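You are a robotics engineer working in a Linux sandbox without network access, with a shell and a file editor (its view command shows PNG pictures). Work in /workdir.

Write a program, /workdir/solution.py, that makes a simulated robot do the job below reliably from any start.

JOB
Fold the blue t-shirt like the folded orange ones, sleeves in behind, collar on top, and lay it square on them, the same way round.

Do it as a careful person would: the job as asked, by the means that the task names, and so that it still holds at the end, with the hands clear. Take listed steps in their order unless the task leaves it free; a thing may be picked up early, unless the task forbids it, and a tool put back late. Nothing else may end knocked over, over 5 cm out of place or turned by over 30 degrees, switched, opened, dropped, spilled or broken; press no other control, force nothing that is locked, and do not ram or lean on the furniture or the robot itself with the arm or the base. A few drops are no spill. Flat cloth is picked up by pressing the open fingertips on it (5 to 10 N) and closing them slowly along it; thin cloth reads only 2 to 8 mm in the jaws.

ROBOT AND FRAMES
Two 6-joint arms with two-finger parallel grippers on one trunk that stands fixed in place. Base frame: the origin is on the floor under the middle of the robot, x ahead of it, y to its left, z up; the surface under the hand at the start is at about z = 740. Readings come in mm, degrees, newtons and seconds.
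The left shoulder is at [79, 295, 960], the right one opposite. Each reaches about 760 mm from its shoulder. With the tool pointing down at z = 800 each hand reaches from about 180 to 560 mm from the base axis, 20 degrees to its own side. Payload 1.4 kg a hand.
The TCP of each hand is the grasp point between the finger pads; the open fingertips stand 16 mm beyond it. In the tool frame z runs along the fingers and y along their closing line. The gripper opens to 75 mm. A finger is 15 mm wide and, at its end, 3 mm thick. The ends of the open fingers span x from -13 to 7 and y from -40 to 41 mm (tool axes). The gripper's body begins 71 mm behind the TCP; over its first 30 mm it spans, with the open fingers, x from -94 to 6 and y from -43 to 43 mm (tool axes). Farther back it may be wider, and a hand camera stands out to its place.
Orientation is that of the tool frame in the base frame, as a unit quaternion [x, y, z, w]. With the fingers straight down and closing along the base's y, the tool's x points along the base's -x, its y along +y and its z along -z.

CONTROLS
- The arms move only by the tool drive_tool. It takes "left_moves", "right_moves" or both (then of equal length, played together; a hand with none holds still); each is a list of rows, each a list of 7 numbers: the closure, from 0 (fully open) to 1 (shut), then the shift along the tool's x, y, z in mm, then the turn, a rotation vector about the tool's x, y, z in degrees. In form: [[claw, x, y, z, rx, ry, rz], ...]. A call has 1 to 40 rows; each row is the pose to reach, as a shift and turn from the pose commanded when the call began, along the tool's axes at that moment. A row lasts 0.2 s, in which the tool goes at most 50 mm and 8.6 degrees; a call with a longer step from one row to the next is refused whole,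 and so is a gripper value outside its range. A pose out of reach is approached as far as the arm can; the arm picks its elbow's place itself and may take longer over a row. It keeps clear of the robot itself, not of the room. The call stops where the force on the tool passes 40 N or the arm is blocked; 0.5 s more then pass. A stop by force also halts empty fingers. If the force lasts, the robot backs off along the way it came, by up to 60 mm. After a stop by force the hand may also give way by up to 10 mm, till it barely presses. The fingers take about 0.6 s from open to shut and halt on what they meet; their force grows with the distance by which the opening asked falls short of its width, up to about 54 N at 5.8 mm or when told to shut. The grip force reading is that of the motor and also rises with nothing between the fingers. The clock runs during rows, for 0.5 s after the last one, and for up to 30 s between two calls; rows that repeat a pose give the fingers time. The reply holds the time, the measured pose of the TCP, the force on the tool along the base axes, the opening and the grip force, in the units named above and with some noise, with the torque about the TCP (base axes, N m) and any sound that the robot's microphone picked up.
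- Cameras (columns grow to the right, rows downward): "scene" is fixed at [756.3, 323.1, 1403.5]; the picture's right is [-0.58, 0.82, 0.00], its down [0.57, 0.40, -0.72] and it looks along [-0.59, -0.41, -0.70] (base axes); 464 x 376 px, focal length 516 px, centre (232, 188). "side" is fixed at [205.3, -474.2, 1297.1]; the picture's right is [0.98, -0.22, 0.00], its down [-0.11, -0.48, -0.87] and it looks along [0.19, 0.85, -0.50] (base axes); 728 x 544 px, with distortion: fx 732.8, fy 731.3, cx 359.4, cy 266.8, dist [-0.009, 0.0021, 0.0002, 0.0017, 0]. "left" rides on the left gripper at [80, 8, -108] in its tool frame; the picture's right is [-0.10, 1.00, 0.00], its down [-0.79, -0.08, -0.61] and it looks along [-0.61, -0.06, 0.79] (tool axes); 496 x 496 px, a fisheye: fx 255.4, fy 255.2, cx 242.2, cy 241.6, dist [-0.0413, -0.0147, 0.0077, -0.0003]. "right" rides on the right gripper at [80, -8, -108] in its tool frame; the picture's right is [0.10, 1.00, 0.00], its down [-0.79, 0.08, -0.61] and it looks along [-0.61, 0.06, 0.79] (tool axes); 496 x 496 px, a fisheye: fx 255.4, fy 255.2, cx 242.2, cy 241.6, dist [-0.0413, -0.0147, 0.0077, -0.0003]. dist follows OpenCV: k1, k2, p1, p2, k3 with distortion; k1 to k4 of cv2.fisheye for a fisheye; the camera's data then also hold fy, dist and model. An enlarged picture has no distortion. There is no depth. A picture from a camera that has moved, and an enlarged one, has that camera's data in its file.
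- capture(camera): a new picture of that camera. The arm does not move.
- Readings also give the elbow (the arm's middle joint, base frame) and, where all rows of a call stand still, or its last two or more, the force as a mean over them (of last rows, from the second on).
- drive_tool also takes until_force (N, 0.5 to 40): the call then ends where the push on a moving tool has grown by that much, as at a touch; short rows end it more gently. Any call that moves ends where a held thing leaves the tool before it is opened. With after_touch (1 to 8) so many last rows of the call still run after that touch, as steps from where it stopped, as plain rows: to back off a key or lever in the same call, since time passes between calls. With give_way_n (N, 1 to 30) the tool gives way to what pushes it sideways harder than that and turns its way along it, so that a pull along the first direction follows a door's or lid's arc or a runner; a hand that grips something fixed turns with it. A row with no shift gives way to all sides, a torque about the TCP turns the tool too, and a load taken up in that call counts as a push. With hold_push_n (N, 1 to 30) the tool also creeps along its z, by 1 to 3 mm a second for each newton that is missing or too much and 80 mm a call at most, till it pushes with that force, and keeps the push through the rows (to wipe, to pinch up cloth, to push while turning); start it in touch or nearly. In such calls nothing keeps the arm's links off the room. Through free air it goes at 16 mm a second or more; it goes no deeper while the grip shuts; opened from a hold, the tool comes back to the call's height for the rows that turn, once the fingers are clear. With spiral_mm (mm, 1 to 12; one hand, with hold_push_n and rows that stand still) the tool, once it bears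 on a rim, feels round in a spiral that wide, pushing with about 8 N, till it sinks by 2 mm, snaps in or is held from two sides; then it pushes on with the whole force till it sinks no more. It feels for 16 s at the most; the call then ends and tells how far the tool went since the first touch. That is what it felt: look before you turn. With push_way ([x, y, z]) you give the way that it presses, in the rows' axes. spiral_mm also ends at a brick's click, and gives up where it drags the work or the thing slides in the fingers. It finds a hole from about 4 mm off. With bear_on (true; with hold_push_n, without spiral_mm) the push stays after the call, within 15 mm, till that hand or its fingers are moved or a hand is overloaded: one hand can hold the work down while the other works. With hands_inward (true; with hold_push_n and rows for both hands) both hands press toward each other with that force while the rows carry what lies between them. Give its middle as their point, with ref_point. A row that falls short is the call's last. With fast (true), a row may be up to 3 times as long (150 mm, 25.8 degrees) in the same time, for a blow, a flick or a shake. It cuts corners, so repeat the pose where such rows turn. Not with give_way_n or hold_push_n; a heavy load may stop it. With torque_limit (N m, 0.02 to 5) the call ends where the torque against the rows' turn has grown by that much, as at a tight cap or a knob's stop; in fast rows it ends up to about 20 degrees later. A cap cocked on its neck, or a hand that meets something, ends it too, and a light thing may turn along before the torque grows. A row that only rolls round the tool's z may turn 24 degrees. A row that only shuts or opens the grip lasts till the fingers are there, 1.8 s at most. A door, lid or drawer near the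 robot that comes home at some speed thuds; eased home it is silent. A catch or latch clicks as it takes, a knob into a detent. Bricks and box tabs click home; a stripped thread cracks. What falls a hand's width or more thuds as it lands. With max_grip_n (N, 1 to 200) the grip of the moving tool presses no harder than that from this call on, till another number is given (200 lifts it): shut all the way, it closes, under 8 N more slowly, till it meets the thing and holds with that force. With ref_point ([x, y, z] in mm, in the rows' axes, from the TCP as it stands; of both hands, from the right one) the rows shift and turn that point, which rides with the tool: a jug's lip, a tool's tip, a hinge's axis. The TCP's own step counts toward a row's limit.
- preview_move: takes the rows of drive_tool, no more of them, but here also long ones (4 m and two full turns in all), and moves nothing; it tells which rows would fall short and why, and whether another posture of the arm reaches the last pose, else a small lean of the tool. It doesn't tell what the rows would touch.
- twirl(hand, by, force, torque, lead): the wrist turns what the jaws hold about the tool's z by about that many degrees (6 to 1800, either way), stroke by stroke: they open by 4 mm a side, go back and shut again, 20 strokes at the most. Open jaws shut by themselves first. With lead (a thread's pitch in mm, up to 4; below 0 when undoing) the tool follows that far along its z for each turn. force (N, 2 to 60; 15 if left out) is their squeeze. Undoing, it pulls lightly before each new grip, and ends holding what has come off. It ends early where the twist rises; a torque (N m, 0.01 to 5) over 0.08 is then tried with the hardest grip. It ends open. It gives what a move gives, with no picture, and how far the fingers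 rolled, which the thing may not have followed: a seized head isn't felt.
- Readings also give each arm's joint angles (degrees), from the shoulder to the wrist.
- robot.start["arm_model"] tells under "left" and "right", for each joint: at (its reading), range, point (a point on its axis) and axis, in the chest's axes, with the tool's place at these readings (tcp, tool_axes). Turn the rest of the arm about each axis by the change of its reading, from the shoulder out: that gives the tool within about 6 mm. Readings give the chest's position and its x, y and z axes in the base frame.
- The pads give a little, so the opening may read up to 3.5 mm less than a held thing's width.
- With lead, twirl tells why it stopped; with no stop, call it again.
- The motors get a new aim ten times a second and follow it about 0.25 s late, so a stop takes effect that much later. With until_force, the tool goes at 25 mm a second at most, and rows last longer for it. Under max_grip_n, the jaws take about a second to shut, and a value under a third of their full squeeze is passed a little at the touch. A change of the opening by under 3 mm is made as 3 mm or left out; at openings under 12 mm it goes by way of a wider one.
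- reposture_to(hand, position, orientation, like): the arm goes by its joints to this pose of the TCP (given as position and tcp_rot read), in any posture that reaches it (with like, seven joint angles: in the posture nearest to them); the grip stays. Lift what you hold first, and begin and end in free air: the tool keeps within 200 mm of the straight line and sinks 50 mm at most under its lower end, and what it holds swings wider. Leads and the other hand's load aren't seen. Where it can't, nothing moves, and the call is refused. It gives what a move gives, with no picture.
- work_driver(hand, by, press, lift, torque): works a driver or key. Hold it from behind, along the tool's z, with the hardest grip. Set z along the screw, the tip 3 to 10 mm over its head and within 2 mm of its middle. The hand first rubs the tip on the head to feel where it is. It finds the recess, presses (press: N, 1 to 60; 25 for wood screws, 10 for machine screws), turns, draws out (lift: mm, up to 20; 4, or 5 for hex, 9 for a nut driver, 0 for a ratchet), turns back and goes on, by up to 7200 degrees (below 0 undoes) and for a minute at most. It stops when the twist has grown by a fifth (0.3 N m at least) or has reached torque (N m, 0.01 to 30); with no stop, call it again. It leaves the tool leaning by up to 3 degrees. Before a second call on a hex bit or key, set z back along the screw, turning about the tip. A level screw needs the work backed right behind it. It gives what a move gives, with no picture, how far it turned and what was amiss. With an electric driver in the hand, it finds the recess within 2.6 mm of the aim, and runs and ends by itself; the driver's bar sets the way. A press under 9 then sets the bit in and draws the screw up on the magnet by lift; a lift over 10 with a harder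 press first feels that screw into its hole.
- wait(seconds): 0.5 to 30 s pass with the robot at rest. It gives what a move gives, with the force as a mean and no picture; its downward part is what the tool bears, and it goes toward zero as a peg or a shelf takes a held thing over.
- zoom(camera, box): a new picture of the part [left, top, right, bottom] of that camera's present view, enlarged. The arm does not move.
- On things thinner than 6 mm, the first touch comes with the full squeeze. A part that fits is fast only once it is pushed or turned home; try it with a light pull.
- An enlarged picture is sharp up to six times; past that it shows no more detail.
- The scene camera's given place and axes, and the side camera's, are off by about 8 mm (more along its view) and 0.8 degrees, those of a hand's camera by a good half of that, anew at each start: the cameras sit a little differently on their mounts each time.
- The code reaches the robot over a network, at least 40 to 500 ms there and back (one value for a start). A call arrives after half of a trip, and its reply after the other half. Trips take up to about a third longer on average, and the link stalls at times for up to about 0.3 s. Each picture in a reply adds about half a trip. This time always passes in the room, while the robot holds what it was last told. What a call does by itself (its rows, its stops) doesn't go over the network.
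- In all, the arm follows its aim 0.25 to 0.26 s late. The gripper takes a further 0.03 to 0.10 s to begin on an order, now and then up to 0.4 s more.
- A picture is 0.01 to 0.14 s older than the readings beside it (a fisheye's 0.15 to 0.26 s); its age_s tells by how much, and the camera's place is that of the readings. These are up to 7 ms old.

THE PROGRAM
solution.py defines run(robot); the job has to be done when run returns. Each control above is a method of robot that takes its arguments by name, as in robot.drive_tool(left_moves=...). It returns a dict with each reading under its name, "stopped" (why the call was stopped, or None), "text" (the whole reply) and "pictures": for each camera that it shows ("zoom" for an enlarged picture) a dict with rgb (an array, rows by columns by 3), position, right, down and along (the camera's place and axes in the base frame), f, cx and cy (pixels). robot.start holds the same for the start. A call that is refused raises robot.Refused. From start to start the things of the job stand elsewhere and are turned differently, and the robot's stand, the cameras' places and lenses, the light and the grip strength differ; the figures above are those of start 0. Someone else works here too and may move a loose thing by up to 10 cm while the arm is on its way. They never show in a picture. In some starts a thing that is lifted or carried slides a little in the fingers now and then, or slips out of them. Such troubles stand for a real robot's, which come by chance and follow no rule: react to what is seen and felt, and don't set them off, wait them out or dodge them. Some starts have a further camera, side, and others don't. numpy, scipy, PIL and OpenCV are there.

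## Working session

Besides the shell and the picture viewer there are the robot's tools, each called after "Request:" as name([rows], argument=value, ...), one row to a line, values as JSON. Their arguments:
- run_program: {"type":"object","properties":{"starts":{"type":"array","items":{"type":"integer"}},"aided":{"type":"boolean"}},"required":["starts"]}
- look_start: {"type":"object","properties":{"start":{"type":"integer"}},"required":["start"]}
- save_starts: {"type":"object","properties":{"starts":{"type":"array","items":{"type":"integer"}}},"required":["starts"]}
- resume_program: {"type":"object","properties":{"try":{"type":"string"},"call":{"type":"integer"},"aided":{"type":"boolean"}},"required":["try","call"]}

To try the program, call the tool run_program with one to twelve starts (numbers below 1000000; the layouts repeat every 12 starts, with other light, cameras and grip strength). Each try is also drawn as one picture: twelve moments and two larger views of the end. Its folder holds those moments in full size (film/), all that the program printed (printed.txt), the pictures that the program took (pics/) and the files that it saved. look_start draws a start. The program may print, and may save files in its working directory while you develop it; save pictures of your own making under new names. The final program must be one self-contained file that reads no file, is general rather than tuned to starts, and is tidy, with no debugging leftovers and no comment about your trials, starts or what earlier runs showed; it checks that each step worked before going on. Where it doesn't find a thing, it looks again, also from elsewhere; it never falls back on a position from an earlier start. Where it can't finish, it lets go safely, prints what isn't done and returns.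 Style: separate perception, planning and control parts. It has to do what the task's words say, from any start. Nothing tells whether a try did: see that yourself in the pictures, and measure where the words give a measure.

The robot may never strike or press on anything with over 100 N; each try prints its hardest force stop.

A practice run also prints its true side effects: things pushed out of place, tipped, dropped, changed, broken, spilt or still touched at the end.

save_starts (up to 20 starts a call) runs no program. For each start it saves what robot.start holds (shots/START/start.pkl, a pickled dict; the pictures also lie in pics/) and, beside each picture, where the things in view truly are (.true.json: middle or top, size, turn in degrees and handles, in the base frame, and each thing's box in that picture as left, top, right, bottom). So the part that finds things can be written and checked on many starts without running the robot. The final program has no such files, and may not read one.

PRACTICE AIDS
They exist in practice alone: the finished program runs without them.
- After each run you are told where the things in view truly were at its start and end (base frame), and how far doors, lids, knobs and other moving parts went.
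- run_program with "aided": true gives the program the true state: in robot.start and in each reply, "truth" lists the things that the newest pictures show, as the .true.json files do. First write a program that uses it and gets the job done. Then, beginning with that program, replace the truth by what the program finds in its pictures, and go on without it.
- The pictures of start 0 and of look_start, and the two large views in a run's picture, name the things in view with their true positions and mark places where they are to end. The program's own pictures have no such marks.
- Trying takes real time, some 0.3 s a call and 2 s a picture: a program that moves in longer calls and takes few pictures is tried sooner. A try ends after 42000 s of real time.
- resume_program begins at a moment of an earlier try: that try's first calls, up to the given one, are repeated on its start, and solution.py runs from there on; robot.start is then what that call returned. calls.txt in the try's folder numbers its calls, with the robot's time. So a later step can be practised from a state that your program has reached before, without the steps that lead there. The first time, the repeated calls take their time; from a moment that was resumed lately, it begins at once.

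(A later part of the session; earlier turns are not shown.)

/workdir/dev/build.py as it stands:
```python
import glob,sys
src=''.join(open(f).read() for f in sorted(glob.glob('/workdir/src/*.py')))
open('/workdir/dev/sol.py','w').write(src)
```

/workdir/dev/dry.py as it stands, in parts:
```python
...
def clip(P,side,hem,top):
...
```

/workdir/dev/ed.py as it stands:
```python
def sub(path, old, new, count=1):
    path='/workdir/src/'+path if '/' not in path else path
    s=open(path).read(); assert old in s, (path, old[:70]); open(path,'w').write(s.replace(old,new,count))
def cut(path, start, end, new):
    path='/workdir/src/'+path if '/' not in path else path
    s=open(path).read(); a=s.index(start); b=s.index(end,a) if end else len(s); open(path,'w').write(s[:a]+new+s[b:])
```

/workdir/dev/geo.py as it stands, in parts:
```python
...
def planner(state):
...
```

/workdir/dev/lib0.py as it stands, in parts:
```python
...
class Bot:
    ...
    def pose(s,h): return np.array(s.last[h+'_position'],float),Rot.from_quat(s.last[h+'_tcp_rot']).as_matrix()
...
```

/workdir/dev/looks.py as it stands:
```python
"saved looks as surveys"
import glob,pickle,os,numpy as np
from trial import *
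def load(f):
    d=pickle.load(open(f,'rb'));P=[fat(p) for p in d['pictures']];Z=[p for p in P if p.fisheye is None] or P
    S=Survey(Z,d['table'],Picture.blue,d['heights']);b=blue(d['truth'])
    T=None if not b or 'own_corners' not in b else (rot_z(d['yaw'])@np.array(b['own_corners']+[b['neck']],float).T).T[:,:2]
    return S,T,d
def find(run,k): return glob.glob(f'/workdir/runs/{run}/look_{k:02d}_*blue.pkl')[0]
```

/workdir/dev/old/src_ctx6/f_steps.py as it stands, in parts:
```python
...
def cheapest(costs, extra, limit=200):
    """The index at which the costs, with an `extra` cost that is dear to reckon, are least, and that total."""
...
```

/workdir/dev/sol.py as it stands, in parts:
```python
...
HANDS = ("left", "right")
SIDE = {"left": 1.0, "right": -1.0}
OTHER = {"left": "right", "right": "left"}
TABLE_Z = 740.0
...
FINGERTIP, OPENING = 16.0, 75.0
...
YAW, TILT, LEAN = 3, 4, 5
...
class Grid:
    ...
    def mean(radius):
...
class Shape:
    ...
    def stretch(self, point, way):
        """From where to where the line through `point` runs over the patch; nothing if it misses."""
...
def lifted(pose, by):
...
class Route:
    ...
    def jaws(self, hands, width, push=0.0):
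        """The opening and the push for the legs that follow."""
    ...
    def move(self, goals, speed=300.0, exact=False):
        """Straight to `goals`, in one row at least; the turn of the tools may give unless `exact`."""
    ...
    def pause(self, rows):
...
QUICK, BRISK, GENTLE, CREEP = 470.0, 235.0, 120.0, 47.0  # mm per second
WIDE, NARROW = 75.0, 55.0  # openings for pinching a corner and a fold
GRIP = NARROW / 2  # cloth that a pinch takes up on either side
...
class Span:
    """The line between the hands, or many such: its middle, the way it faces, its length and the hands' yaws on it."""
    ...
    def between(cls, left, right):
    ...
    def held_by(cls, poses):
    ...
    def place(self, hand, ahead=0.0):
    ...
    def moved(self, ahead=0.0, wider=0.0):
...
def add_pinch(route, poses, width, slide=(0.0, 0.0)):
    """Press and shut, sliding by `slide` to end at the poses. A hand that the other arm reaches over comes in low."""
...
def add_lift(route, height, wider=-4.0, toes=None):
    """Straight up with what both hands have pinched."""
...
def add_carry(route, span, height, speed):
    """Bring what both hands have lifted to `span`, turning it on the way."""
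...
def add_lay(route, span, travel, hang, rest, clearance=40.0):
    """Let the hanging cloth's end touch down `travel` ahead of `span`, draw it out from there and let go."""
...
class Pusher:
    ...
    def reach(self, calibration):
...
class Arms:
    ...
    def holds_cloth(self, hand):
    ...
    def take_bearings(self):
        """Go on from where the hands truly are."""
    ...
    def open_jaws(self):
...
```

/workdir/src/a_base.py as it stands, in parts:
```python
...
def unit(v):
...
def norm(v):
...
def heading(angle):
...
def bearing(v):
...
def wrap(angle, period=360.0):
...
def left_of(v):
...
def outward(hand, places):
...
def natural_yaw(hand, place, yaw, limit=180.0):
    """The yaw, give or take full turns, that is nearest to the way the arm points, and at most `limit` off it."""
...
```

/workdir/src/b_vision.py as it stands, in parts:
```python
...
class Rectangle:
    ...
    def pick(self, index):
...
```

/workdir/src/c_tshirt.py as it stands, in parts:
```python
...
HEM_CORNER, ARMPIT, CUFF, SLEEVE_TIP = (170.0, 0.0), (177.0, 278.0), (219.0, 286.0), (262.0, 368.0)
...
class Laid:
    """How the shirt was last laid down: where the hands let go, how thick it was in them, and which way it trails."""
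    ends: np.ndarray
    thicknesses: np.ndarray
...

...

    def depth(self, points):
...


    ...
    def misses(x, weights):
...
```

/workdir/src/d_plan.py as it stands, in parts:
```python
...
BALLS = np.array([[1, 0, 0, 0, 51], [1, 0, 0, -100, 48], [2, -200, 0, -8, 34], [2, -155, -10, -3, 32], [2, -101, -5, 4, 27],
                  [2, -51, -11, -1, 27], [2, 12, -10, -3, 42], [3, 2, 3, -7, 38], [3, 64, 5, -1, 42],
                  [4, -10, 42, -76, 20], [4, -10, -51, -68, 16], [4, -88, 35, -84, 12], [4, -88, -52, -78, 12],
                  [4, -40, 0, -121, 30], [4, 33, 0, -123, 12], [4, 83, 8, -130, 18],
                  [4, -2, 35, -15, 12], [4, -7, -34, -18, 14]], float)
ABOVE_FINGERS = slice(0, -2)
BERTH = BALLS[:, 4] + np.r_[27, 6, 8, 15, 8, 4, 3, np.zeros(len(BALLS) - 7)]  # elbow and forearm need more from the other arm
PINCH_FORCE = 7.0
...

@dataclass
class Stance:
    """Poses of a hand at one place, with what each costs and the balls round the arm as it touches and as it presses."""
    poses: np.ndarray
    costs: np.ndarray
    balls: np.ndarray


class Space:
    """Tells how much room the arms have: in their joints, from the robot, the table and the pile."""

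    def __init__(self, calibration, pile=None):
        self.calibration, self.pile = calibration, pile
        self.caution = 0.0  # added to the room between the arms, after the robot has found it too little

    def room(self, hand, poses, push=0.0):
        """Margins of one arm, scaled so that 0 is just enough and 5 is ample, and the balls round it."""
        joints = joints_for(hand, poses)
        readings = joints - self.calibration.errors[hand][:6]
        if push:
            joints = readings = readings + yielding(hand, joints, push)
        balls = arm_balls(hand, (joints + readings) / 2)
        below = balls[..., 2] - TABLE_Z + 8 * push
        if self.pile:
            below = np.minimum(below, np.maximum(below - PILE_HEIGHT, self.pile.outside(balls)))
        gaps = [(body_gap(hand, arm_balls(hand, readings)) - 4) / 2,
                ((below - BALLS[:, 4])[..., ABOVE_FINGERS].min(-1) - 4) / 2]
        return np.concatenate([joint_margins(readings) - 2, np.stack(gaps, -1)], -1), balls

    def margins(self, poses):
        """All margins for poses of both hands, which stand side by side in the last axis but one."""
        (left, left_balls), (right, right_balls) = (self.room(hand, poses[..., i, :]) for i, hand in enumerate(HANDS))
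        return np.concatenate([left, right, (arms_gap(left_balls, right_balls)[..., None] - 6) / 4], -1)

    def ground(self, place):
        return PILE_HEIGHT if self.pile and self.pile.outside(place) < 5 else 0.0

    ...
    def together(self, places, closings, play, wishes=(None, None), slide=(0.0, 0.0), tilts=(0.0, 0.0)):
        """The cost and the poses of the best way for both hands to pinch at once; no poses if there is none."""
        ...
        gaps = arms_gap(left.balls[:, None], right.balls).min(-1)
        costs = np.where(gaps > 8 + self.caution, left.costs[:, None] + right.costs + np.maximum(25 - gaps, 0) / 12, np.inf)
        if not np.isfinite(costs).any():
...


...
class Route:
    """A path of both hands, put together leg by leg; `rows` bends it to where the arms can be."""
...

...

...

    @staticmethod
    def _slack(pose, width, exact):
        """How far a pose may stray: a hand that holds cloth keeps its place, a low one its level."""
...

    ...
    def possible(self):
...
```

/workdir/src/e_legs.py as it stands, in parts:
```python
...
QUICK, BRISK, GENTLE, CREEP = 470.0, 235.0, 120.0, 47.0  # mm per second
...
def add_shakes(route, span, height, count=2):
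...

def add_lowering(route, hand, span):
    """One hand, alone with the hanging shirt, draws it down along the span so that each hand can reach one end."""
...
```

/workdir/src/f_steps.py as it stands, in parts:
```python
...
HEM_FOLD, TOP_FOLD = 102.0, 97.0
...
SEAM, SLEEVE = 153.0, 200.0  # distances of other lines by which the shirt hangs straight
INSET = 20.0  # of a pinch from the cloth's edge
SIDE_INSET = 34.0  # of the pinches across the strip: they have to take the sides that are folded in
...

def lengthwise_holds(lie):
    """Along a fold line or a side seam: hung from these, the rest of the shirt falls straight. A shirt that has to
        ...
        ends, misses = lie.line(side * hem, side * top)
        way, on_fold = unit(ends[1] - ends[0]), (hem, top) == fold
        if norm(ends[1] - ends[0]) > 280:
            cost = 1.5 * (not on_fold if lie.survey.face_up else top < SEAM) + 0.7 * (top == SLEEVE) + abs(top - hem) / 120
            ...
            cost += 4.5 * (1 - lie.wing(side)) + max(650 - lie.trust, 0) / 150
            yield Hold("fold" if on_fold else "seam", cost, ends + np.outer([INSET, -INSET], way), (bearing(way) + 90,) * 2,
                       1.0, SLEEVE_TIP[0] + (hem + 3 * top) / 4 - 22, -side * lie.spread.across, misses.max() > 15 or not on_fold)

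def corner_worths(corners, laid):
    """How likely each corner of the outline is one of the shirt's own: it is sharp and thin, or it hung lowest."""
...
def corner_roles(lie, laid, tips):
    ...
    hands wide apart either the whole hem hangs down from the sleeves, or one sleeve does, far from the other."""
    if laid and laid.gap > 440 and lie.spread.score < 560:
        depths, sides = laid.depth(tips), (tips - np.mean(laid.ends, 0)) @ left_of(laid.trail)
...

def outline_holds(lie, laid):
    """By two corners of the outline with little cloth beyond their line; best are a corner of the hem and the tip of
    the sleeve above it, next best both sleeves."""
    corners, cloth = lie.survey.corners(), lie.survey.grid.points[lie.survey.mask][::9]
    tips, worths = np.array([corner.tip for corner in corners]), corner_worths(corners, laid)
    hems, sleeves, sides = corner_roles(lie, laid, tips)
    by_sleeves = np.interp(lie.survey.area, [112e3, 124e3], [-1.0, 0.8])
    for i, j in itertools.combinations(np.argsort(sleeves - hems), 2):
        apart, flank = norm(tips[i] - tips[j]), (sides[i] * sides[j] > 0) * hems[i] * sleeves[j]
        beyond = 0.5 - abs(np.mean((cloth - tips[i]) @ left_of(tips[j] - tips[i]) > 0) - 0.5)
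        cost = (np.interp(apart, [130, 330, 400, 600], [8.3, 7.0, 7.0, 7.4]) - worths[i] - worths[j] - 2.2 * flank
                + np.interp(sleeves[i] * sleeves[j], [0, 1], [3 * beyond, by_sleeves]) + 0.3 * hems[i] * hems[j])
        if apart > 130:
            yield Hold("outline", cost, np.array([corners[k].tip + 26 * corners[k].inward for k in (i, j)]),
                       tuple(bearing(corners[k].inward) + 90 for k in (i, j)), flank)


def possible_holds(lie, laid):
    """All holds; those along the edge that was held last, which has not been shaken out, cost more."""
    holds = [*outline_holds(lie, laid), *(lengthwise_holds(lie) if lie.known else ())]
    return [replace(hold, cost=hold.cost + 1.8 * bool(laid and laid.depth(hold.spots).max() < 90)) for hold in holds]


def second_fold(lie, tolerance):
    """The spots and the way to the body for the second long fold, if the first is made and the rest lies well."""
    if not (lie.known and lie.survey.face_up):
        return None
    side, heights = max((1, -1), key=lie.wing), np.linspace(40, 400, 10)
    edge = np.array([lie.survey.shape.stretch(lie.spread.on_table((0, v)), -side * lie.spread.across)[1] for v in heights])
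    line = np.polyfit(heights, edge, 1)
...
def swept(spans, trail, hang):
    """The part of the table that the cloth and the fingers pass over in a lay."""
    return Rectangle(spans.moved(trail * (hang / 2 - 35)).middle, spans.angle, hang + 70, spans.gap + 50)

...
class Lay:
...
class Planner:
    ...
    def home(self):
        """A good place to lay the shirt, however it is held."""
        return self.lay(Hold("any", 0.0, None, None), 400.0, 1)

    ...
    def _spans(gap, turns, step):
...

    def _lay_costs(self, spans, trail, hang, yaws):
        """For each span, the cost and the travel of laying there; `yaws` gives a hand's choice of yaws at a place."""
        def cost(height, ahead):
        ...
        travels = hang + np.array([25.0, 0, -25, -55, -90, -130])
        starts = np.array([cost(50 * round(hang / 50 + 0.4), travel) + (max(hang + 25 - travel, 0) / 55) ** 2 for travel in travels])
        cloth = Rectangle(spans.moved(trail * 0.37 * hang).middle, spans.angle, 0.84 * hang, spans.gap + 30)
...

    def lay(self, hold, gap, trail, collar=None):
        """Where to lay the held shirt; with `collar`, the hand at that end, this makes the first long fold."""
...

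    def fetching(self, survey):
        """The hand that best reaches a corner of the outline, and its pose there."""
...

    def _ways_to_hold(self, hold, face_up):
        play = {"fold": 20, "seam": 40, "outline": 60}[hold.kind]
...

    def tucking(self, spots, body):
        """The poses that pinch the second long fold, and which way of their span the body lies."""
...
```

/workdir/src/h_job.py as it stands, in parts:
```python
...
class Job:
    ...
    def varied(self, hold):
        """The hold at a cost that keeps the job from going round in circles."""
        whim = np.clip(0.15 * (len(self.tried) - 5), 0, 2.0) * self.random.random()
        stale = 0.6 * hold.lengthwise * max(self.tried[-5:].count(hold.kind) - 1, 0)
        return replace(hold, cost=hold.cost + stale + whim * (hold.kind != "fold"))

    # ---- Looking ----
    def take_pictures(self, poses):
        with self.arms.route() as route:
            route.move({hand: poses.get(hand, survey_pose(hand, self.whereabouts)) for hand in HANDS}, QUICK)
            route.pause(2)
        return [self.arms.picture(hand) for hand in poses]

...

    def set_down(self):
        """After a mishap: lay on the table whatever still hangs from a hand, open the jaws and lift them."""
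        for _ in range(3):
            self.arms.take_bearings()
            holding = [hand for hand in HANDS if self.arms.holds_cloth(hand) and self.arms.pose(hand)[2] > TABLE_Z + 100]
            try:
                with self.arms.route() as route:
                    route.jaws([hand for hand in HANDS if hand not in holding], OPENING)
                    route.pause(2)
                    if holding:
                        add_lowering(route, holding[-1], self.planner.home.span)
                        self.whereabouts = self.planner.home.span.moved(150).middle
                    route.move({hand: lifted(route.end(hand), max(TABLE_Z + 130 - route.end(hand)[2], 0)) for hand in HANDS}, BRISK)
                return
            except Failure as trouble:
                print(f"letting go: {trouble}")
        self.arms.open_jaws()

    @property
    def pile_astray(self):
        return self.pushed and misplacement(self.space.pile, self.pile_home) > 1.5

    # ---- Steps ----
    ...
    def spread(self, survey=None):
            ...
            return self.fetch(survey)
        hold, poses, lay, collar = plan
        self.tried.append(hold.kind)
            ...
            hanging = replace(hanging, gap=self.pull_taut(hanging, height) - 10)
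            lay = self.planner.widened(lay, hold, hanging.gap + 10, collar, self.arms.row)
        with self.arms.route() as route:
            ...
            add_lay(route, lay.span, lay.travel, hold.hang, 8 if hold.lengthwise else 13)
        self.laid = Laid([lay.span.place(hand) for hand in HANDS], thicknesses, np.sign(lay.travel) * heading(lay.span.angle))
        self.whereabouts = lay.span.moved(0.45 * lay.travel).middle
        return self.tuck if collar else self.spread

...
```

```bash
cd /workdir/dev; export OMP_NUM_THREADS=1; python3 holds.py 'H0-H1' 032 033 038; cat mk32.py; for d in ../runs/038_start*; do echo $d $(ls $d/look_* 2>/dev/null| wc -l) $(ls $d/top_* | wc -l) $(du -sm $d | cut -f1); done
```

```text
032_start40 14 outline H0-H1 ['5.6', '6.4'] 305 area 76 -> ('15', 56, -50)
032_start43 11 outline H0-H1 ['6.5', '8.3'] 290 area 94 -> ('12', 113, 371)
032_start59 06 outline H0-H1 ['4.7', '3.9'] 283 area 91 -> ('07', 127, 285)
032_start59 11 outline H0-H1 ['3.5', '5.5'] 252 area 107 -> None
033_start60 10 outline H0-H1 ['5.8', '7.0'] 288 area 101 -> ('11', 127, 339)
033_start61 08 outline H0-H1 ['8.8', '5.2'] 278 area 52 -> ('09', 58, 315)
033_start61 09 outline H0-H1 ['11.2', '4.3'] 207 area 58 -> ('10', 46, 243)
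033_start63 06 outline H0-H1 ['3.6', '5.1'] 284 area 83 -> ('07', 145, 476)
033_start64 12 outline H0-H1 ['6.2', '3.9'] 154 area 78 -> ('13', 71, -165)
033_start71 11 outline H0-H1 ['8.5', '5.6'] 259 area 58 -> ('12', 51, 332)
033_start71 14 outline H0-H1 ['5.4', '3.7'] 270 area 77 -> ('15', 113, 153)
038_start72 13 outline H0-H1 ['6.6', '4.2'] 154 area 82 -> ('14', 79, 416)
038_start72 17 outline H0-H1 ['8.0', '8.8'] 229 area 75 -> None
038_start77 11 outline H0-H1 ['3.9', '3.0'] 350 area 94 -> ('13', 53, 337)
038_start77 18 outline H0-H1 ['4.8', '8.1'] 308 area 92 -> ('20', 62, 397)
038_start80 14 outline H0-H1 ['4.5', '7.0'] 277 area 120 -> ('15', 111, 315)
038_start81 04 outline H0-H1 ['6.2', '4.3'] 291 area 108 -> ('05', 134, 353)
038_start82 04 outline H0-H1 ['6.7', '3.6'] 305 area 103 -> ('05', 129, 361)
"cache of masks for spread looks: mk32.py pattern -> masks2.pkl (appends)"
import sys,re;sys.path.insert(0,'/workdir/dev')
from looks import *
import trial;trial.said=lambda *a:0
from multiprocessing import Pool
def one(f):
    try: S,T,d=load(f)
    except Exception as e: return None
    if not S.found or d['heights']!=FLAT: return None
    del S.pictures;S.shape=None;m=S.mask;S.mask=np.packbits(m);g=S.grid;S.grid=None
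    return dict(f=f,S=S.__dict__,shape=m.shape,T=T,laid=d['laid'],table=d['table'],pile=d['pile'])
def surv(r):
    S=object.__new__(trial._Survey);S.__dict__.update(r['S']);c=r['table'].corners();S.grid=Grid(np.maximum(c.min(0)-60,[-250,-1100]),np.minimum(c.max(0)+60,[1100,1100]),CELL)
    S.mask=np.unpackbits(S.mask)[:np.prod(r['shape'])].reshape(r['shape'])>0;S.shape=Shape(S.grid,S.mask);return S
if __name__=='__main__':
    R=pickle.load(open('masks2.pkl','rb')) if os.path.exists('masks2.pkl') else [];have={r['f'] for r in R}
    with Pool(2) as p: R+=[r for r in p.map(one,[f for f in sorted(glob.glob(f'/workdir/runs/{sys.argv[1]}/look_*blue.pkl')) if f not in have]) if r]
    pickle.dump(R,open('masks2.pkl','wb'));print(len(R))
../runs/038_start72 2 17 64
../runs/038_start73 8 22 78
../runs/038_start74 2 21 77
../runs/038_start75 1 21 76
../runs/038_start76 3 3 17
../runs/038_start77 8 21 81
../runs/038_start78 8 19 65
../runs/038_start79 2 26 92
../runs/038_start80 1 19 69
../runs/038_start81 6 16 56
../runs/038_start82 4 20 71
../runs/038_start83 1 17 63
```

```bash
cd /workdir/runs; python3 ../dev/mont.py /tmp/m.png 4 400 032_start43/top_12* 032_start59/top_07* 033_start60/top_11* 033_start63/top_07* 033_start71/top_15* 038_start80/top_15* 038_start81/top_05* 038_start82/top_05*
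```

```text
(no output)
```

View /tmp/m.png

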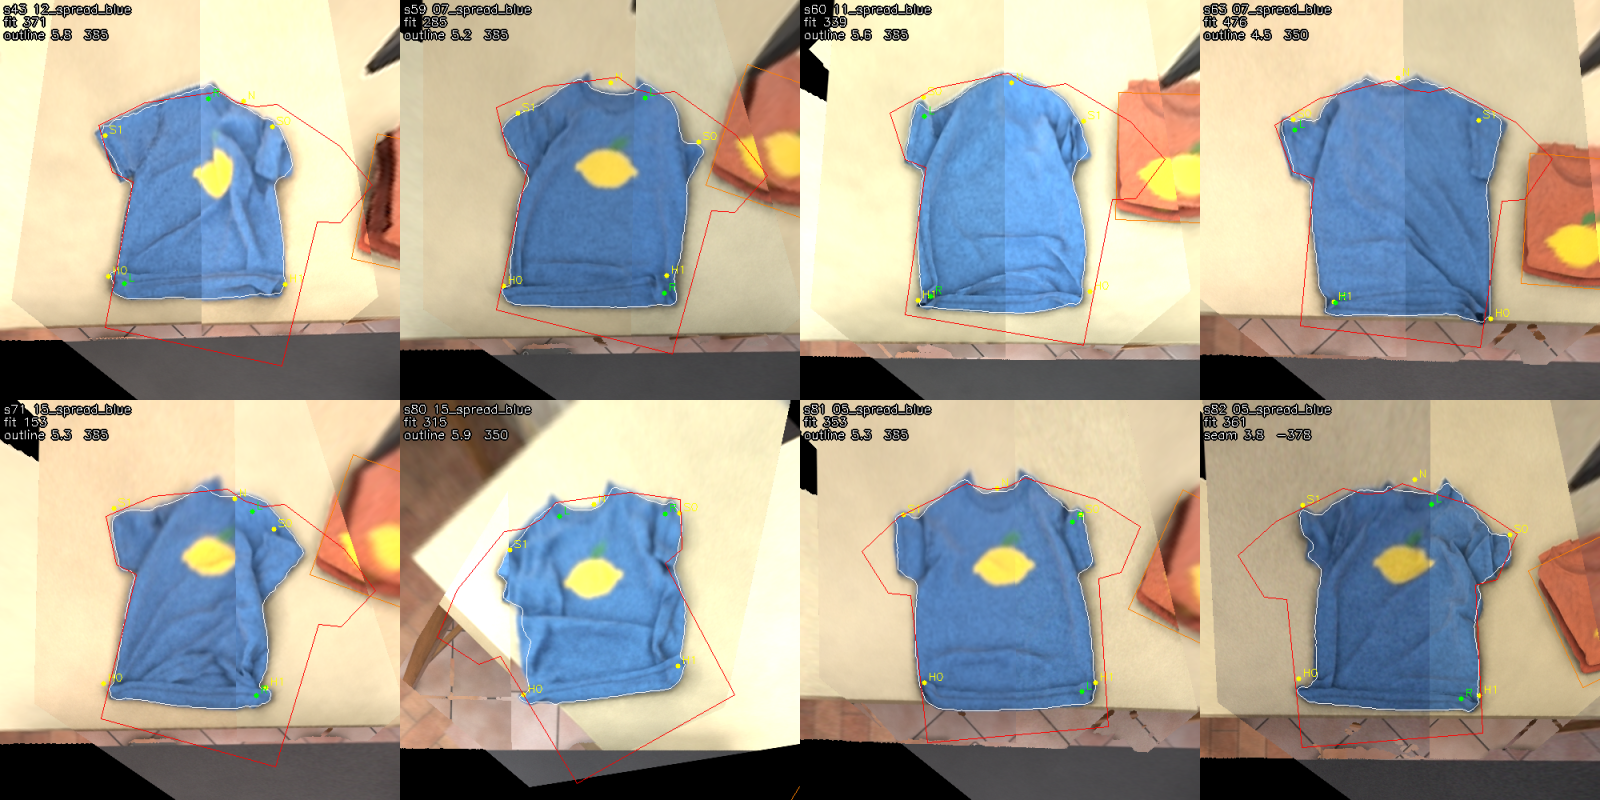

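```bash
cd /workdir/runs; grep -h -B3 'came up empty' 03[238]_start*/log.txt | grep -E '>> (pinch|PRINT)' | cut -c1-200 | head -20; grep -c '>> pinch' 038_start*/log.txt; cat ../dev/exp_drag.py; cat ../dev/clr.py; cat ../dev/chain.py
```

```text
>> pinch ('l', [293, -78, 5, 0], 'err', [-3, 9, -14], 0.0) ('r', [576, -135, 14, 15], 'err', [-1, 5, 4], 4.0)
>> PRINT spread: a pinch came up empty
>> pinch ('l', [540, 269, 25, 0], 'err', [-2, 0, 2], 5.5) ('r', [266, -90, 66, 0], 'err', [-9, 4, -2], 42.6)
>> PRINT spread: a pinch came up empty
>> pinch ('l', [538, 274, 19, 0], 'err', [-1, 0, 2], 6.3) ('r', [264, -90, 67, 0], 'err', [-8, 3, -2], 39.5)
>> PRINT spread: a pinch came up empty
>> pinch ('l', [484, 252, 37, 0], 'err', [10, -4, 1], 0.0) ('r', [391, 105, 12, 15], 'err', [-3, 1, -1], 6.8)
>> PRINT spread: a pinch came up empty
>> pinch ('l', [349, -10, 6, 25], 'err', [-7, -6, 0], 18.0) ('r', [472, -28, -24, 0], 'err', [3, -5, 2], 7.2)
>> PRINT halve: a pinch came up empty
>> pinch ('l', [437, -229, -84, 45], 'err', [-8, -5, 9], 4.6) ('r', [430, -485, -65, 0], 'err', [-2, -3, -6], 0.0)
>> PRINT spread: a pinch came up empty
038_start72/log.txt:16
038_start73/log.txt:15
038_start74/log.txt:20
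038_start75/log.txt:20
038_start76/log.txt:0
038_start77/log.txt:16
038_start78/log.txt:10
038_start79/log.txt:23
038_start80/log.txt:17
038_start81/log.txt:9
038_start82/log.txt:16
038_start83/log.txt:16
from trial import *
class T(Trial):
    def show(s,tag):
        s.look_at_pile(s.space.pile.centre)
        t=[(f0(t['centre']),t.get('yaw')) for t in s.robot.seen if 'orange' in t['name']];print(tag,sorted(t,key=lambda x:x[0][2]),rect(s.space.pile))
    def drag(s,hand,at,by,force,width):
        st=s.space.stance(hand,at,outward(hand,at)+90,20,slide=-by);p=st.poses[0]
        with s.arms.route() as r:
            r.move({OTHER[hand]:parked(OTHER[hand])},QUICK);add_touch(r,{hand:p},width);r.jaws([hand],width,force);r.pause(2)
        a=s.arms.pose(hand)
        with s.arms.route() as r:
            r.jaws([hand],width,force);r.shift([hand],np.r_[by,0],70.,exact=True);r.pause(2)
        b=s.arms.pose(hand);F=s.arms.reply[hand+'_force']
        with s.arms.route() as r: r.shift([hand],[0,0,60],BRISK)
        print('  hand',f0(p),f0(a[:3]),f0(b[:3]-a[:3]),F)
    def do(s):
        s.get_bearings();force,width={5:(3,75),29:(7,75),41:(14,75),77:(7,0)}[start_no()];s.show('start')
        P=s.space.pile;s.drag('left',P.centre,np.array([0,-110.]),force,width);s.show('centre')
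        P=s.space.pile;s.drag('right',P.point(-70,-40),np.array([-80,20.]),force,width);s.show('near')
from geo import *
ST.update({n%12:sorted(glob.glob(f'/workdir/runs/033_start{n}/state_*'))[0][14:-4] for n in(60,61,62,63,64,66,67,69,70,71)})
def show(S): return [(s.pusher.hand[0],s.pusher.lean,s.turn,round(s.run),rect(s.goal)[:-10]) for s in S]
def one(n):
    P,d=planner(ST[n]);t=time.time();free=Planner(Space(P.space.calibration),None).home;S=P.clearing(None)
    o=f'{n} home {P.home.cost:.1f} free {free.cost:.1f} {f0(free.span.middle)} {free.span.angle} clearing {show(S)} {time.time()-t:.0f}s'
    if S: P.space.pile=S[-1].goal;P=Planner(P.space,P.pile_home);o+=f'\n   home {P.home.cost:.1f} {f0(P.home.span.middle)} {P.home.span.angle}'
    t=time.time();o+=f' bias {P.collar_bias:.1f} {time.time()-t:.0f}s'
    if n in(4,5,8):
        S=P.berthing();o+=f'\n   berthing {show(S)} {P.stacking_cost(P.berth)} homing {P.mover.homing(P.berth,P.pile_home)[0]:.1f} {show(P.mover.homing(P.berth,P.pile_home)[1])}'
    return o
if __name__=='__main__':
    from multiprocessing import Pool
    with Pool(2) as p:
        for x in p.imap(one,map(int,sys.argv[1:])): print(x)
"planned chain per layout: chain.py layouts..."
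from geo import *
ST.update({n%12:sorted(glob.glob(f'/workdir/runs/033_start{n}/state_*'))[0][14:-4] for n in(60,61,62,63,64,66,67,69,70,71)})
def pp(P): return ' '.join(str(f0(P[h][[0,1,3,4,5]])) for h in HANDS)
def one(n):
    out=[];P,d=planner(ST[n]);t=time.time();S=P.clearing(None)
    if S: P.space.pile=S[-1].goal;P=Planner(P.space,P.pile_home)
    B=P.berth;sp=P.space
    out.append(f'== {n} pile {rect(sp.pile)} cost {P.stacking_cost(sp.pile).item():.1f} berth {rect(B)} {P.stacking_cost(B).item():.1f} ({time.time()-t:.0f}s)')
    for collar in HANDS:
        for trail in(1,-1):
            lay=P.lay(Hold('fold',0,None,None,1.,346.,np.zeros(2)),425.,trail,collar);mid,up=lay.span.moved(trail*(TOP_FOLD-GRIP)).middle,lay.span.angle+90*SIDE[collar]
            c,poses=across_pinch(sp,Span(mid,up,120.));line=f'  {collar[0]} {trail:2} lay {f0(lay.span.middle)} {lay.span.angle:.0f} {lay.travel:.0f} c{lay.cost:.1f} M1 {c:.1f}'
            if poses and (trail==-1 or n in(4,5,8)) and os.environ.get("FULL"):
                H=Span.held_by(poses);L=P.packet_lay(H,205.);line+=f' {pp(poses)} s{f0(H.skews)}\n       packet {f0(L.span.middle)} {L.span.angle:.0f} {L.travel:.0f} c{L.cost:.1f} toes {f0(L.span.toes)} start {pp(L.span.moved(L.travel).poses(sp,HALF_HANG+30))}'
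                S2=Space(sp.calibration,B);c,D=across_pinch(S2,replace(L.span.moved(-5),gap=122.),True)
                if D:
                    H=Span.held_by(D);H=replace(H,toes=stacking_toes(H,20),middle=B.point(-80,0),angle=B.angle,floor=41,gap=132.)
                    line+=f'\n       D {c:.1f} {pp(D)} s{f0(H.skews)} start {pp(H.moved(210).poses(S2,220))} end {pp(H.poses(S2,15))}'
            out.append(line+(" "+pp(poses) if poses and not os.environ.get("FULL") else ""))
    return '\n'.join(out)
if __name__=='__main__':
    from multiprocessing import Pool
    with Pool(2) as p:
        for x in p.imap(one,map(int,sys.argv[1:])): print(x)
```

```bash
cd /workdir/dev; cp -r ../src /tmp/src_before040; cat > /tmp/e.py <<'EOF'
from ed import *
cut('f_steps.py','@dataclass\nclass Hold:','def lengthwise_holds','''@dataclass
class Hold:
    """Two spots by which to hang the shirt, one for each hand."""
    kind: str
    cost: float = 0.0
    spots: np.ndarray = None
    closings: tuple = None
    upright: float = 0.0  # how surely the first spot is on the hem and the second above it; negative the other way round
    hang: float = 440.0
    body: np.ndarray = None  # in a lengthwise hold, the way from the held line to the shirt's middle
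    slack: bool = True  # whether there may be cloth to pull out between the spots
    collar: str = None  # the hand at that end, if laying the shirt down makes the first long fold

    @property
    def lengthwise(self):
        return self.kind in ("seam", "fold")

    @property
    def width(self):
        return NARROW if self.lengthwise else WIDE

    @property
    def upper_hand(self):
        return "right" if self.upright > 0 else "left"

    def swapped(self):
        return replace(self, spots=self.spots[::-1], closings=self.closings[::-1], upright=-self.upright)


def along_line(kind, cost, ends, out, body, slack=True):
    """The hold at the ends of a line from the hem to the top edge, which lies `out` from the shirt's middle."""
    way = unit(ends[1] - ends[0])
    return Hold(kind, cost, ends + np.outer([INSET, -INSET], way), (bearing(way) + 90,) * 2, 1.0, WING_HANG + out, body, slack)


''')
sub('f_steps.py','''        way, on_fold = unit(ends[1] - ends[0]), (hem, top) == fold
''','''        on_fold = (hem, top) == fold
''')
cut('f_steps.py','            yield Hold("fold" if on_fold','def corner_worths','''            yield along_line("fold" if on_fold else "seam", cost, ends, (hem + 3 * top) / 4, -side * lie.spread.across,
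                             misses.max() > 15 or not on_fold)


def flank_holds(survey, laid):
    """A shirt that was laid down by its hem lies narrow, with its side seams running on from where it was held."""
    doubt = np.interp(survey.area, [80e3, 120e3], [5.0, 0.0])
    for end, other in zip(laid.ends, laid.ends[::-1]):
        for inward in (0.0, 25.0):
            way = unit(400 * laid.trail + inward * unit(other - end))
            ends = end + survey.shape.stretch(end, way)[:, None] * way
            if norm(ends[1] - ends[0]) > 330:
                cost = 1.5 + doubt + inward / 50 + max(400 - norm(ends[1] - ends[0]), 0) / 30
                yield along_line("seam", cost, ends, SEAM, unit(other - end))


''')
sub('f_steps.py','if laid and laid.gap > 440 and','if laid and laid.kind == "outline" and laid.gap > 415 and')
cut('f_steps.py','def outline_holds','def second_fold','''def outline_holds(lie, laid):
    """By two corners of the outline with little cloth beyond their line; best are both corners of the hem, or one of
    them and the tip of the sleeve above it, next best both sleeves."""
    corners, cloth = lie.survey.corners(), lie.survey.grid.points[lie.survey.mask][::9]
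    tips, worths = np.array([corner.tip for corner in corners]), corner_worths(corners, laid)
    hems, sleeves, sides = corner_roles(lie, laid, tips)
    by_sleeves = np.interp(lie.survey.area, [112e3, 124e3], [-1.0, 0.8])
    for i, j in itertools.combinations(np.argsort(sleeves - hems), 2):
        apart, one_side = norm(tips[i] - tips[j]), sides[i] * sides[j] > 0
        beyond = 0.5 - abs(np.mean((cloth - tips[i]) @ left_of(tips[j] - tips[i]) > 0) - 0.5)
        cost = (np.interp(apart, [130, 230, 330, 400, 600], [9.5, 8.0, 7.0, 7.0, 7.4]) - worths[i] - worths[j]
                + (-1.2 if one_side else 1.2) * hems[i] * sleeves[j]
                + np.interp(sleeves[i] * sleeves[j], [0, 1], [3 * beyond, by_sleeves]))
        hold = Hold("outline", cost, np.array([corners[k].tip + 26 * corners[k].inward for k in (i, j)]),
                    tuple(bearing(corners[k].inward) + 90 for k in (i, j)), one_side * hems[i] * sleeves[j])
        if hems[i] * hems[j] > 0.5 and apart > 220:
            yield replace(hold, kind="hem", cost=6.2 - 2.5 * hems[i] * hems[j] + abs(apart - 340) / 60, hang=HEM_HANG)
        elif apart > 130:
            yield hold


def possible_holds(lie, laid):
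    """All holds; those along the edge that was held last, which has not been shaken out, cost more."""
    holds = [*outline_holds(lie, laid), *(lengthwise_holds(lie) if lie.known else ()),
             *(flank_holds(lie.survey, laid) if laid and laid.kind == "hem" else ())]
    return [replace(hold, cost=hold.cost + 1.8 * bool(laid and laid.depth(hold.spots).max() < 90)) for hold in holds]


''')
sub('f_steps.py','INSET = 20.0  #','WING_HANG, HEM_HANG = 240.0, 460.0  # how far it hangs below its middle line, and below its hem\nINSET = 20.0  #')
sub('f_steps.py','hang + 70, spans.gap + 50)','hang + 70, max(spans.gap, 0.85 * hang) + 50)')
cut('f_steps.py','''        return self.lay(Hold("any"''','    @staticmethod\n    def _spans','''        return self.lay(Hold("outline"), 400.0, 1)

    @functools.cached_property
    def handicaps(self):
        """For each hand, by how much the folds get harder if the shirt is spread with its collar toward that hand."""
        costs = {hand: np.mean([min(self.lay(Hold("fold", hang=WING_HANG + TOP_FOLD, collar=hand), 425.0, trail).cost, 9)
                                for trail in (1, -1)]) for hand in HANDS}
        return {hand: np.clip(3 * (costs[hand] - costs[OTHER[hand]]), 0, 4.5) for hand in HANDS}

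''')
sub('f_steps.py','def _lay_costs(self, spans, trail, hang, yaws):\n        """For each span, the cost and the travel of laying there; `yaws` gives a hand\'s choice of yaws at a place."""',
 'def _lay_costs(self, spans, trail, hang, yaws, give=55.0):\n        """For each span, the cost and the travel of laying there; `yaws` gives a hand\'s choice of yaws at a place, and\n        the travel may fall short by about `give`."""')
sub('f_steps.py','(max(hang + 25 - travel, 0) / 55) ** 2','((hang + 25 - travel) / give) ** 2')
cut('f_steps.py','    def lay(self, hold, gap, trail, collar=None):','    def fetching','''    def lay(self, hold, gap, trail):
        """Where to lay the held shirt so that the hold which is likely to follow is in reach."""
        spans, give = self._spans(gap, np.arange(-60.0, 61, 5), 20), {"fold": 20.0, "hem": 30.0}.get(hold.kind, 55.0)
        if hold.lengthwise:
            costs, travels = self._lay_costs(spans, trail, hold.hang, lambda *_: (spans.angle + 90, spans.angle - 90), give)
            beyond = hold.hang - SLEEVE_TIP[0] + TOP_FOLD - (15 if hold.collar else 0)
            costs += self._pinch_costs(spans.moved(trail * beyond, 425 - gap), spans.angle)
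        else:
            costs, travels = self._lay_costs(spans, trail, hold.hang, lambda hand, place: [outward(hand, place)], give)
            costs += 0.3 * self._pinch_costs(spans.moved(trail * 300, 400 - gap), *(spans.angle + np.c_[[0, 45, 90, 135]]))
        if hold.kind == "hem":
            across = spans.angle - 90 * SIDE[min(HANDS, key=self.handicaps.get)]
            costs += np.minimum(*(self._pinch_costs(Span(spans.place(hand, 200), across, 390), across - 25, across + 25)
                                  for hand in HANDS))
        if hold.collar:
            middles, ups = spans.moved(trail * (TOP_FOLD - GRIP)).middle, spans.angle + 90 * SIDE[hold.collar]
            index, cost = cheapest(costs, lambda i: min(self.halving_cost(middles[i], ups[i]), 7.0), 1500)
        else:
            index, cost = costs.argmin(), costs.min()
        return Lay(spans.pick(index), travels[index], cost)

    def spreading(self, lie, holds, start):
        """The best of these holds that is in reach, the poses that pinch it, and its lay."""
        holds = [either for hold in holds for either in (hold, hold.swapped())]
        costs = [hold.cost + abs(hold.upright) * (1 + (hold.kind == "fold")) * self.handicaps[hold.upper_hand] for hold in holds]
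        plan = functools.lru_cache(None)(lambda i: self._hanging(holds[i], lie.survey.face_up, start))
        index, cost = cheapest(costs, lambda i: plan(i)[0] / 5, 400) if holds else (0, np.inf)
        return plan(index)[1] if cost < np.inf else None

    def _hanging(self, hold, face_up, start):
        """The effort of taking this hold and of laying the shirt down from it, and the plan for that."""
        span, play = Span.between(*hold.spots), {"fold": 20, "seam": 40}.get(hold.kind, 60)
        if abs(wrap(span.angle)) > 125 or not self.space.together(hold.spots, hold.closings, play)[1]:
            return np.inf, None
        trail = np.sign(hold.body @ heading(span.angle)) * (1 if face_up else -1) if hold.lengthwise else 1
        hold = replace(hold, collar=hold.upper_hand if hold.kind == "fold" and face_up else None)
        lay = self.lay(hold, max(span.gap + 8, 300 if hold.kind == "hem" else 400), trail)
        turn = wrap(lay.span.angle - span.angle)
        wishes = [outward(hand, lay.span.place(hand, min(lay.travel / 2, 0))) for hand in HANDS]
        if hold.lengthwise:
            wishes = [wish + wrap(lay.span.angle + 90 - wish, 180) for wish in wishes]
        effort, poses = self.space.together(hold.spots, hold.closings, play, np.array(wishes) - turn)
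        if not poses:
            return np.inf, None
        limit = 105 if hold.lengthwise else np.interp(span.gap, [150, 250], [25, 50])
        lay.span = replace(lay.span, gap=span.gap + 8, yaws=Span.held_by(poses).yaws, limit=limit)
        route = Route(self.space, start)
        add_pinch(route, poses, hold.width)
        add_lift(route, 80)
        add_carry(route, lay.span.moved(0.45 * lay.travel), hold.hang + 70, QUICK)
        add_lay(route, lay.span, lay.travel, hold.hang, 12)
        return effort + abs(turn) / 90 if route.possible() else np.inf, (hold, poses, lay)

    def widened(self, lay, hold, gap, start):
        """The lay anew for a shirt that has been pulled out to `gap`; a slacker one if the arms have no room for that."""
        for gap in np.linspace(gap, lay.span.gap, 4):
            found = self.lay(hold, gap, np.sign(lay.travel))
            found.span = replace(found.span, yaws=lay.span.yaws, limit=lay.span.limit)
            route = Route(self.space, start)
            add_lay(route, found.span, found.travel, hold.hang, 8)
            if route.possible():
                return found
        return lay

''')
cut('f_steps.py','    def _ways_to_hold','    def tucking','')
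sub('c_tshirt.py','''    """How the shirt was last laid down: where the hands let go, how thick it was in them, and which way it trails."""
''','''    """How the shirt was last laid down: the kind of hold, where it was let go, how thick it was there, which way it trails."""
    kind: str
''')
sub('h_job.py','''        whim = np.clip(0.15 * (len(self.tried) - 5), 0, 2.0) * self.random.random()
        stale = 0.6 * hold.lengthwise * max(self.tried[-5:].count(hold.kind) - 1, 0)
        return replace(hold, cost=hold.cost + stale + whim * (hold.kind != "fold"))
''','''        if hold.kind == "outline":
            return replace(hold, cost=hold.cost + np.clip(0.1 * (len(self.tried) - 5), 0, 0.5) * self.random.uniform(-1, 1))
        return replace(hold, cost=hold.cost + 0.6 * max(self.tried[-5:].count(hold.kind) - 1, 0))
''')
sub('h_job.py','hold, poses, lay, collar = plan','hold, poses, lay = plan')
sub('h_job.py','hanging.gap + 10, collar, self.arms.row)','hanging.gap + 10, self.arms.row)')
sub('h_job.py','self.laid = Laid([lay','self.laid = Laid(hold.kind, [lay')
sub('h_job.py','return self.tuck if collar else','return self.tuck if hold.collar else')
sub('d_plan.py','''BERTH = BALLS[:, 4] + np.r_[27, 6, 8, 15, 8, 4, 3, np.zeros(len(BALLS) - 7)]  # elbow and forearm need more from the other arm''','''BERTH = BALLS[:, 4] + np.r_[27, 6, 8, 15, 8, 4, 3, np.zeros(8), 6, 0, 0]  # some need more room from the other arm''')
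sub('d_plan.py','gaps > 8 + self.caution','gaps > 13 + self.caution')
EOF
PYTHONPATH=. python3 /tmp/e.py && python3 build.py; cat geo.py | head -30; grep -h -E 'NO ROOM|PREVIEW|>> PRINT [a-z_]+:' ../runs/038_start*/log.txt | cut -c1-420
```

```text
"geometry of layouts: reach of both arms on the table"
import sys;sys.path.insert(0,'/workdir/dev')
from looks import *
import trial;trial.said=lambda *a:0
ST={4:'032_start40/state_032_spread',5:'032_start41/state_028_spread',8:'018_start32/state_028_spread'}
def planner(state):
    d=pickle.load(open(f'/workdir/runs/{state}.pkl','rb'));sp=Space(d['calibration'],replace(d['pile'],length=244,width=215));return Planner(sp,sp.pile),d
class Map:
    def __init__(s,P,k=.5):
        s.k=k;g=Grid((-150,-800),(850,800),1/k);pts=g.points.reshape(-1,2);im=np.full((len(pts),3),255,np.uint8);on=P.table.outside(pts)<0;im[on]=(215,230,235)
        for c,h in zip((0,2),HANDS):
            r=P.reach(h,0);o=outward(h,pts);im[(r.cost(pts,o)<.8)&on,c]-=50;im[(r.cost(pts,o+90,o-90)<.8)&on,c]-=50
        im[(pts[:,0]<163)&(abs(pts[:,1])<437)]=150
        s.im=im.reshape(*g.shape,3).transpose(1,0,2)[::-1,::-1].copy()
        for x in range(0,801,100): s.poly([(x,-800),(x,800)],(200,200,200));s.text((x,790),x)
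        for y in range(-800,801,100): s.poly([(-150,y),(850,y)],(200,200,200));s.text((-140,y),y)
        s.box(P.space.pile,(0,128,255))
    def Q(s,p): p=np.asarray(p,float)[...,:2];return np.round(np.stack([800-p[...,1],850-p[...,0]],-1)*s.k).astype(np.int32)
    def poly(s,p,c,w=1): cv2.polylines(s.im,[s.Q(p)],True,c,w)
    def text(s,p,t,c=(0,0,0)): cv2.putText(s.im,str(t),tuple(s.Q(p).tolist()),0,.4,c,1)
    def box(s,b,c,w=2): s.poly(b.corners(),c,w);s.poly([b.centre,b.point(b.length/2,0)],c,w)
if __name__=='__main__':
    I=[]
    for n,st in ST.items():
        P,d=planner(st);m=Map(P,.42);h=P.home;m.poly([h.span.place(x) for x in HANDS],(255,0,0),2);m.text(d['whereabouts'],'heap');print(n,rect(P.table),h,rect(P.space.pile),P.stacking_cost(P.space.pile));m.box(P.berth,(0,0,255),1);I.append(m.im)
    cv2.imwrite('/tmp/m.png',np.hstack(I))
>> PRINT spread: a pinch came up empty
>> NO ROOM point 9/43 L6 -1.9 [[614, 202, 1156, 81, 62, -68], [543, -199, 1156, 80, 17, -40]] from [[560, 212, 1156, 80, 0, -45], [489, -190, 1156, 80, 17, -36]] to [[342, 256, 838, 80, 0, 0], [269, -157, 838, 80, 0, 0]]
>> PRINT tuck: the arms have no room for this move
>> PRINT halve: a pinch came up empty
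>> PRINT spread: a pinch came up empty
>> NO ROOM point 43/48 Lbody -11.0 [[265, -337, 753, -41, 47, -8], [440, -438, 753, 22, 2, 0]] from [[454, -110, 1250, -24, 74, -30], [497, -355, 1250, -28, 61, 23]] to [[246, -281, 842, -34, 31, -24], [441, -438, 843, 22, 0, 0]]
>> PRINT spread: the arms have no room for this move
PREVIEW left hand would fall short: row 8 (row 8: the arm can't take that pose from this posture; short by 5.0 mm and 1.0 degrees; another posture of the arm reaches the last pose)
>> PRINT spread: left hand would fall short: row 8 (row 8: the arm can't take that pose from this posture; short by 5.0 mm and 1.0 degrees; another posture of the arm reaches the last pose)
>> NO ROOM point 19/49 R3 -39.1 [[589, 222, 1232, -22, 75, 19], [566, -46, 1232, -55, 72, 67]] from [[488, 322, 1250, -22, 59, 28], [457, -32, 1250, 84, 42, -50]] to [[257, 221, 843, -22, -1, 0], [233, -51, 843, 93, 0, 2]]
>> PRINT spread: the arms have no room for this move
```

```bash
cd /workdir/dev; cat > /tmp/e.py <<'EOF'
from ed import *
sub('f_steps.py','''        lay.span = replace(lay.span, gap=span.gap + 8, yaws=Span.held_by(poses).yaws, limit=limit)
''','''        yaws = [natural_yaw(hand, lay.span.place(hand), poses[hand][YAW] + turn, 130) - lay.span.angle for hand in HANDS]
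        lay.span = replace(lay.span, gap=span.gap + 8, yaws=yaws, limit=limit)
''')
sub('h_job.py','''        with self.arms.route() as route:
            route.move(hanging.poses(self.space, height), BRISK)
            add_shakes(route, hanging, height)
            add_lay(''','''        with contextlib.suppress(Unreachable), self.arms.route() as route:
            route.move(hanging.poses(self.space, height), BRISK)
            add_shakes(route, hanging, height)
        with self.arms.route() as route:
            add_lay(''')
cut('h_job.py','    def set_down(self):','    @property\n    def pile_astray','''    def set_down(self):
        """After a mishap: lay on the table whatever still hangs from the hands, open the jaws and lift them."""
        for attempt in range(4):
            self.arms.take_bearings()
            holding = [hand for hand in HANDS if self.arms.holds_cloth(hand) and self.arms.pose(hand)[2] > TABLE_Z + 100]
            try:
                with self.arms.route() as route:
                    route.jaws([hand for hand in HANDS if hand not in holding], OPENING)
                    route.pause(2)
                    if len(holding) == 2 and attempt == 0:
                        add_plain_lay(route, self.planner.home)
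                    elif holding:
                        add_lowering(route, holding[-1], self.planner.home.span)
                    route.move({hand: lifted(route.end(hand), max(TABLE_Z + 130 - route.end(hand)[2], 0)) for hand in HANDS}, BRISK)
                if holding:
                    self.whereabouts = self.planner.home.span.moved(150).middle
                return
            except Failure as trouble:
                print(f"letting go: {trouble}")
        self.arms.open_jaws()

''')
sub('e_legs.py','def add_lowering','''def add_plain_lay(route, lay):
    """Both hands lay down what hangs from them, turned as suits their arms."""
    span = replace(lay.span, gap=Span.held_by({hand: route.end(hand) for hand in HANDS}).gap, limit=0.0)
    add_carry(route, span.moved(0.6 * lay.travel), 470, BRISK)
    add_lay(route, span, lay.travel - 30, 420, 13)


def add_lowering''')
EOF
PYTHONPATH=. python3 /tmp/e.py && python3 build.py; export OMP_NUM_THREADS=1; time python3 geo.py; python3 mont.py /tmp/m2.png 3 464 ../shots/{4,5,8}/pics/000_scene.png
```

```text
4 c[441, -486] a44.7 L1327 W724 Lay(span=Span(middle=array([ 320., -280.]), angle=np.float64(10.0), gap=400.0, yaws=(0.0, 0.0), limit=105.0, floor=0.0, tilts=(0.0, 0.0), toes=None), travel=np.float64(350.0), cost=np.float64(7.039873379852452)) c[110, -586] a-67.2 L244 W215 [10.9]
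5 c[528, 325] a44.0 L712 W1304 Lay(span=Span(middle=array([200., 400.]), angle=np.float64(30.0), gap=400.0, yaws=(0.0, 0.0), limit=105.0, floor=0.0, tilts=(0.0, 0.0), toes=None), travel=np.float64(440.0), cost=np.float64(33.178691892765826)) c[599, 73] a31.1 L244 W215 [7.1]
8 c[322, -535] a45.8 L1298 W708 Lay(span=Span(middle=array([ 320., -260.]), angle=np.float64(10.0), gap=400.0, yaws=(0.0, 0.0), limit=105.0, floor=0.0, tilts=(0.0, 0.0), toes=None), travel=np.float64(350.0), cost=np.float64(5.472509567979476)) c[104, -693] a-30.8 L244 W215 [11.4]
real	0m48.419s
user	0m44.963s
sys	0m3.436s
```

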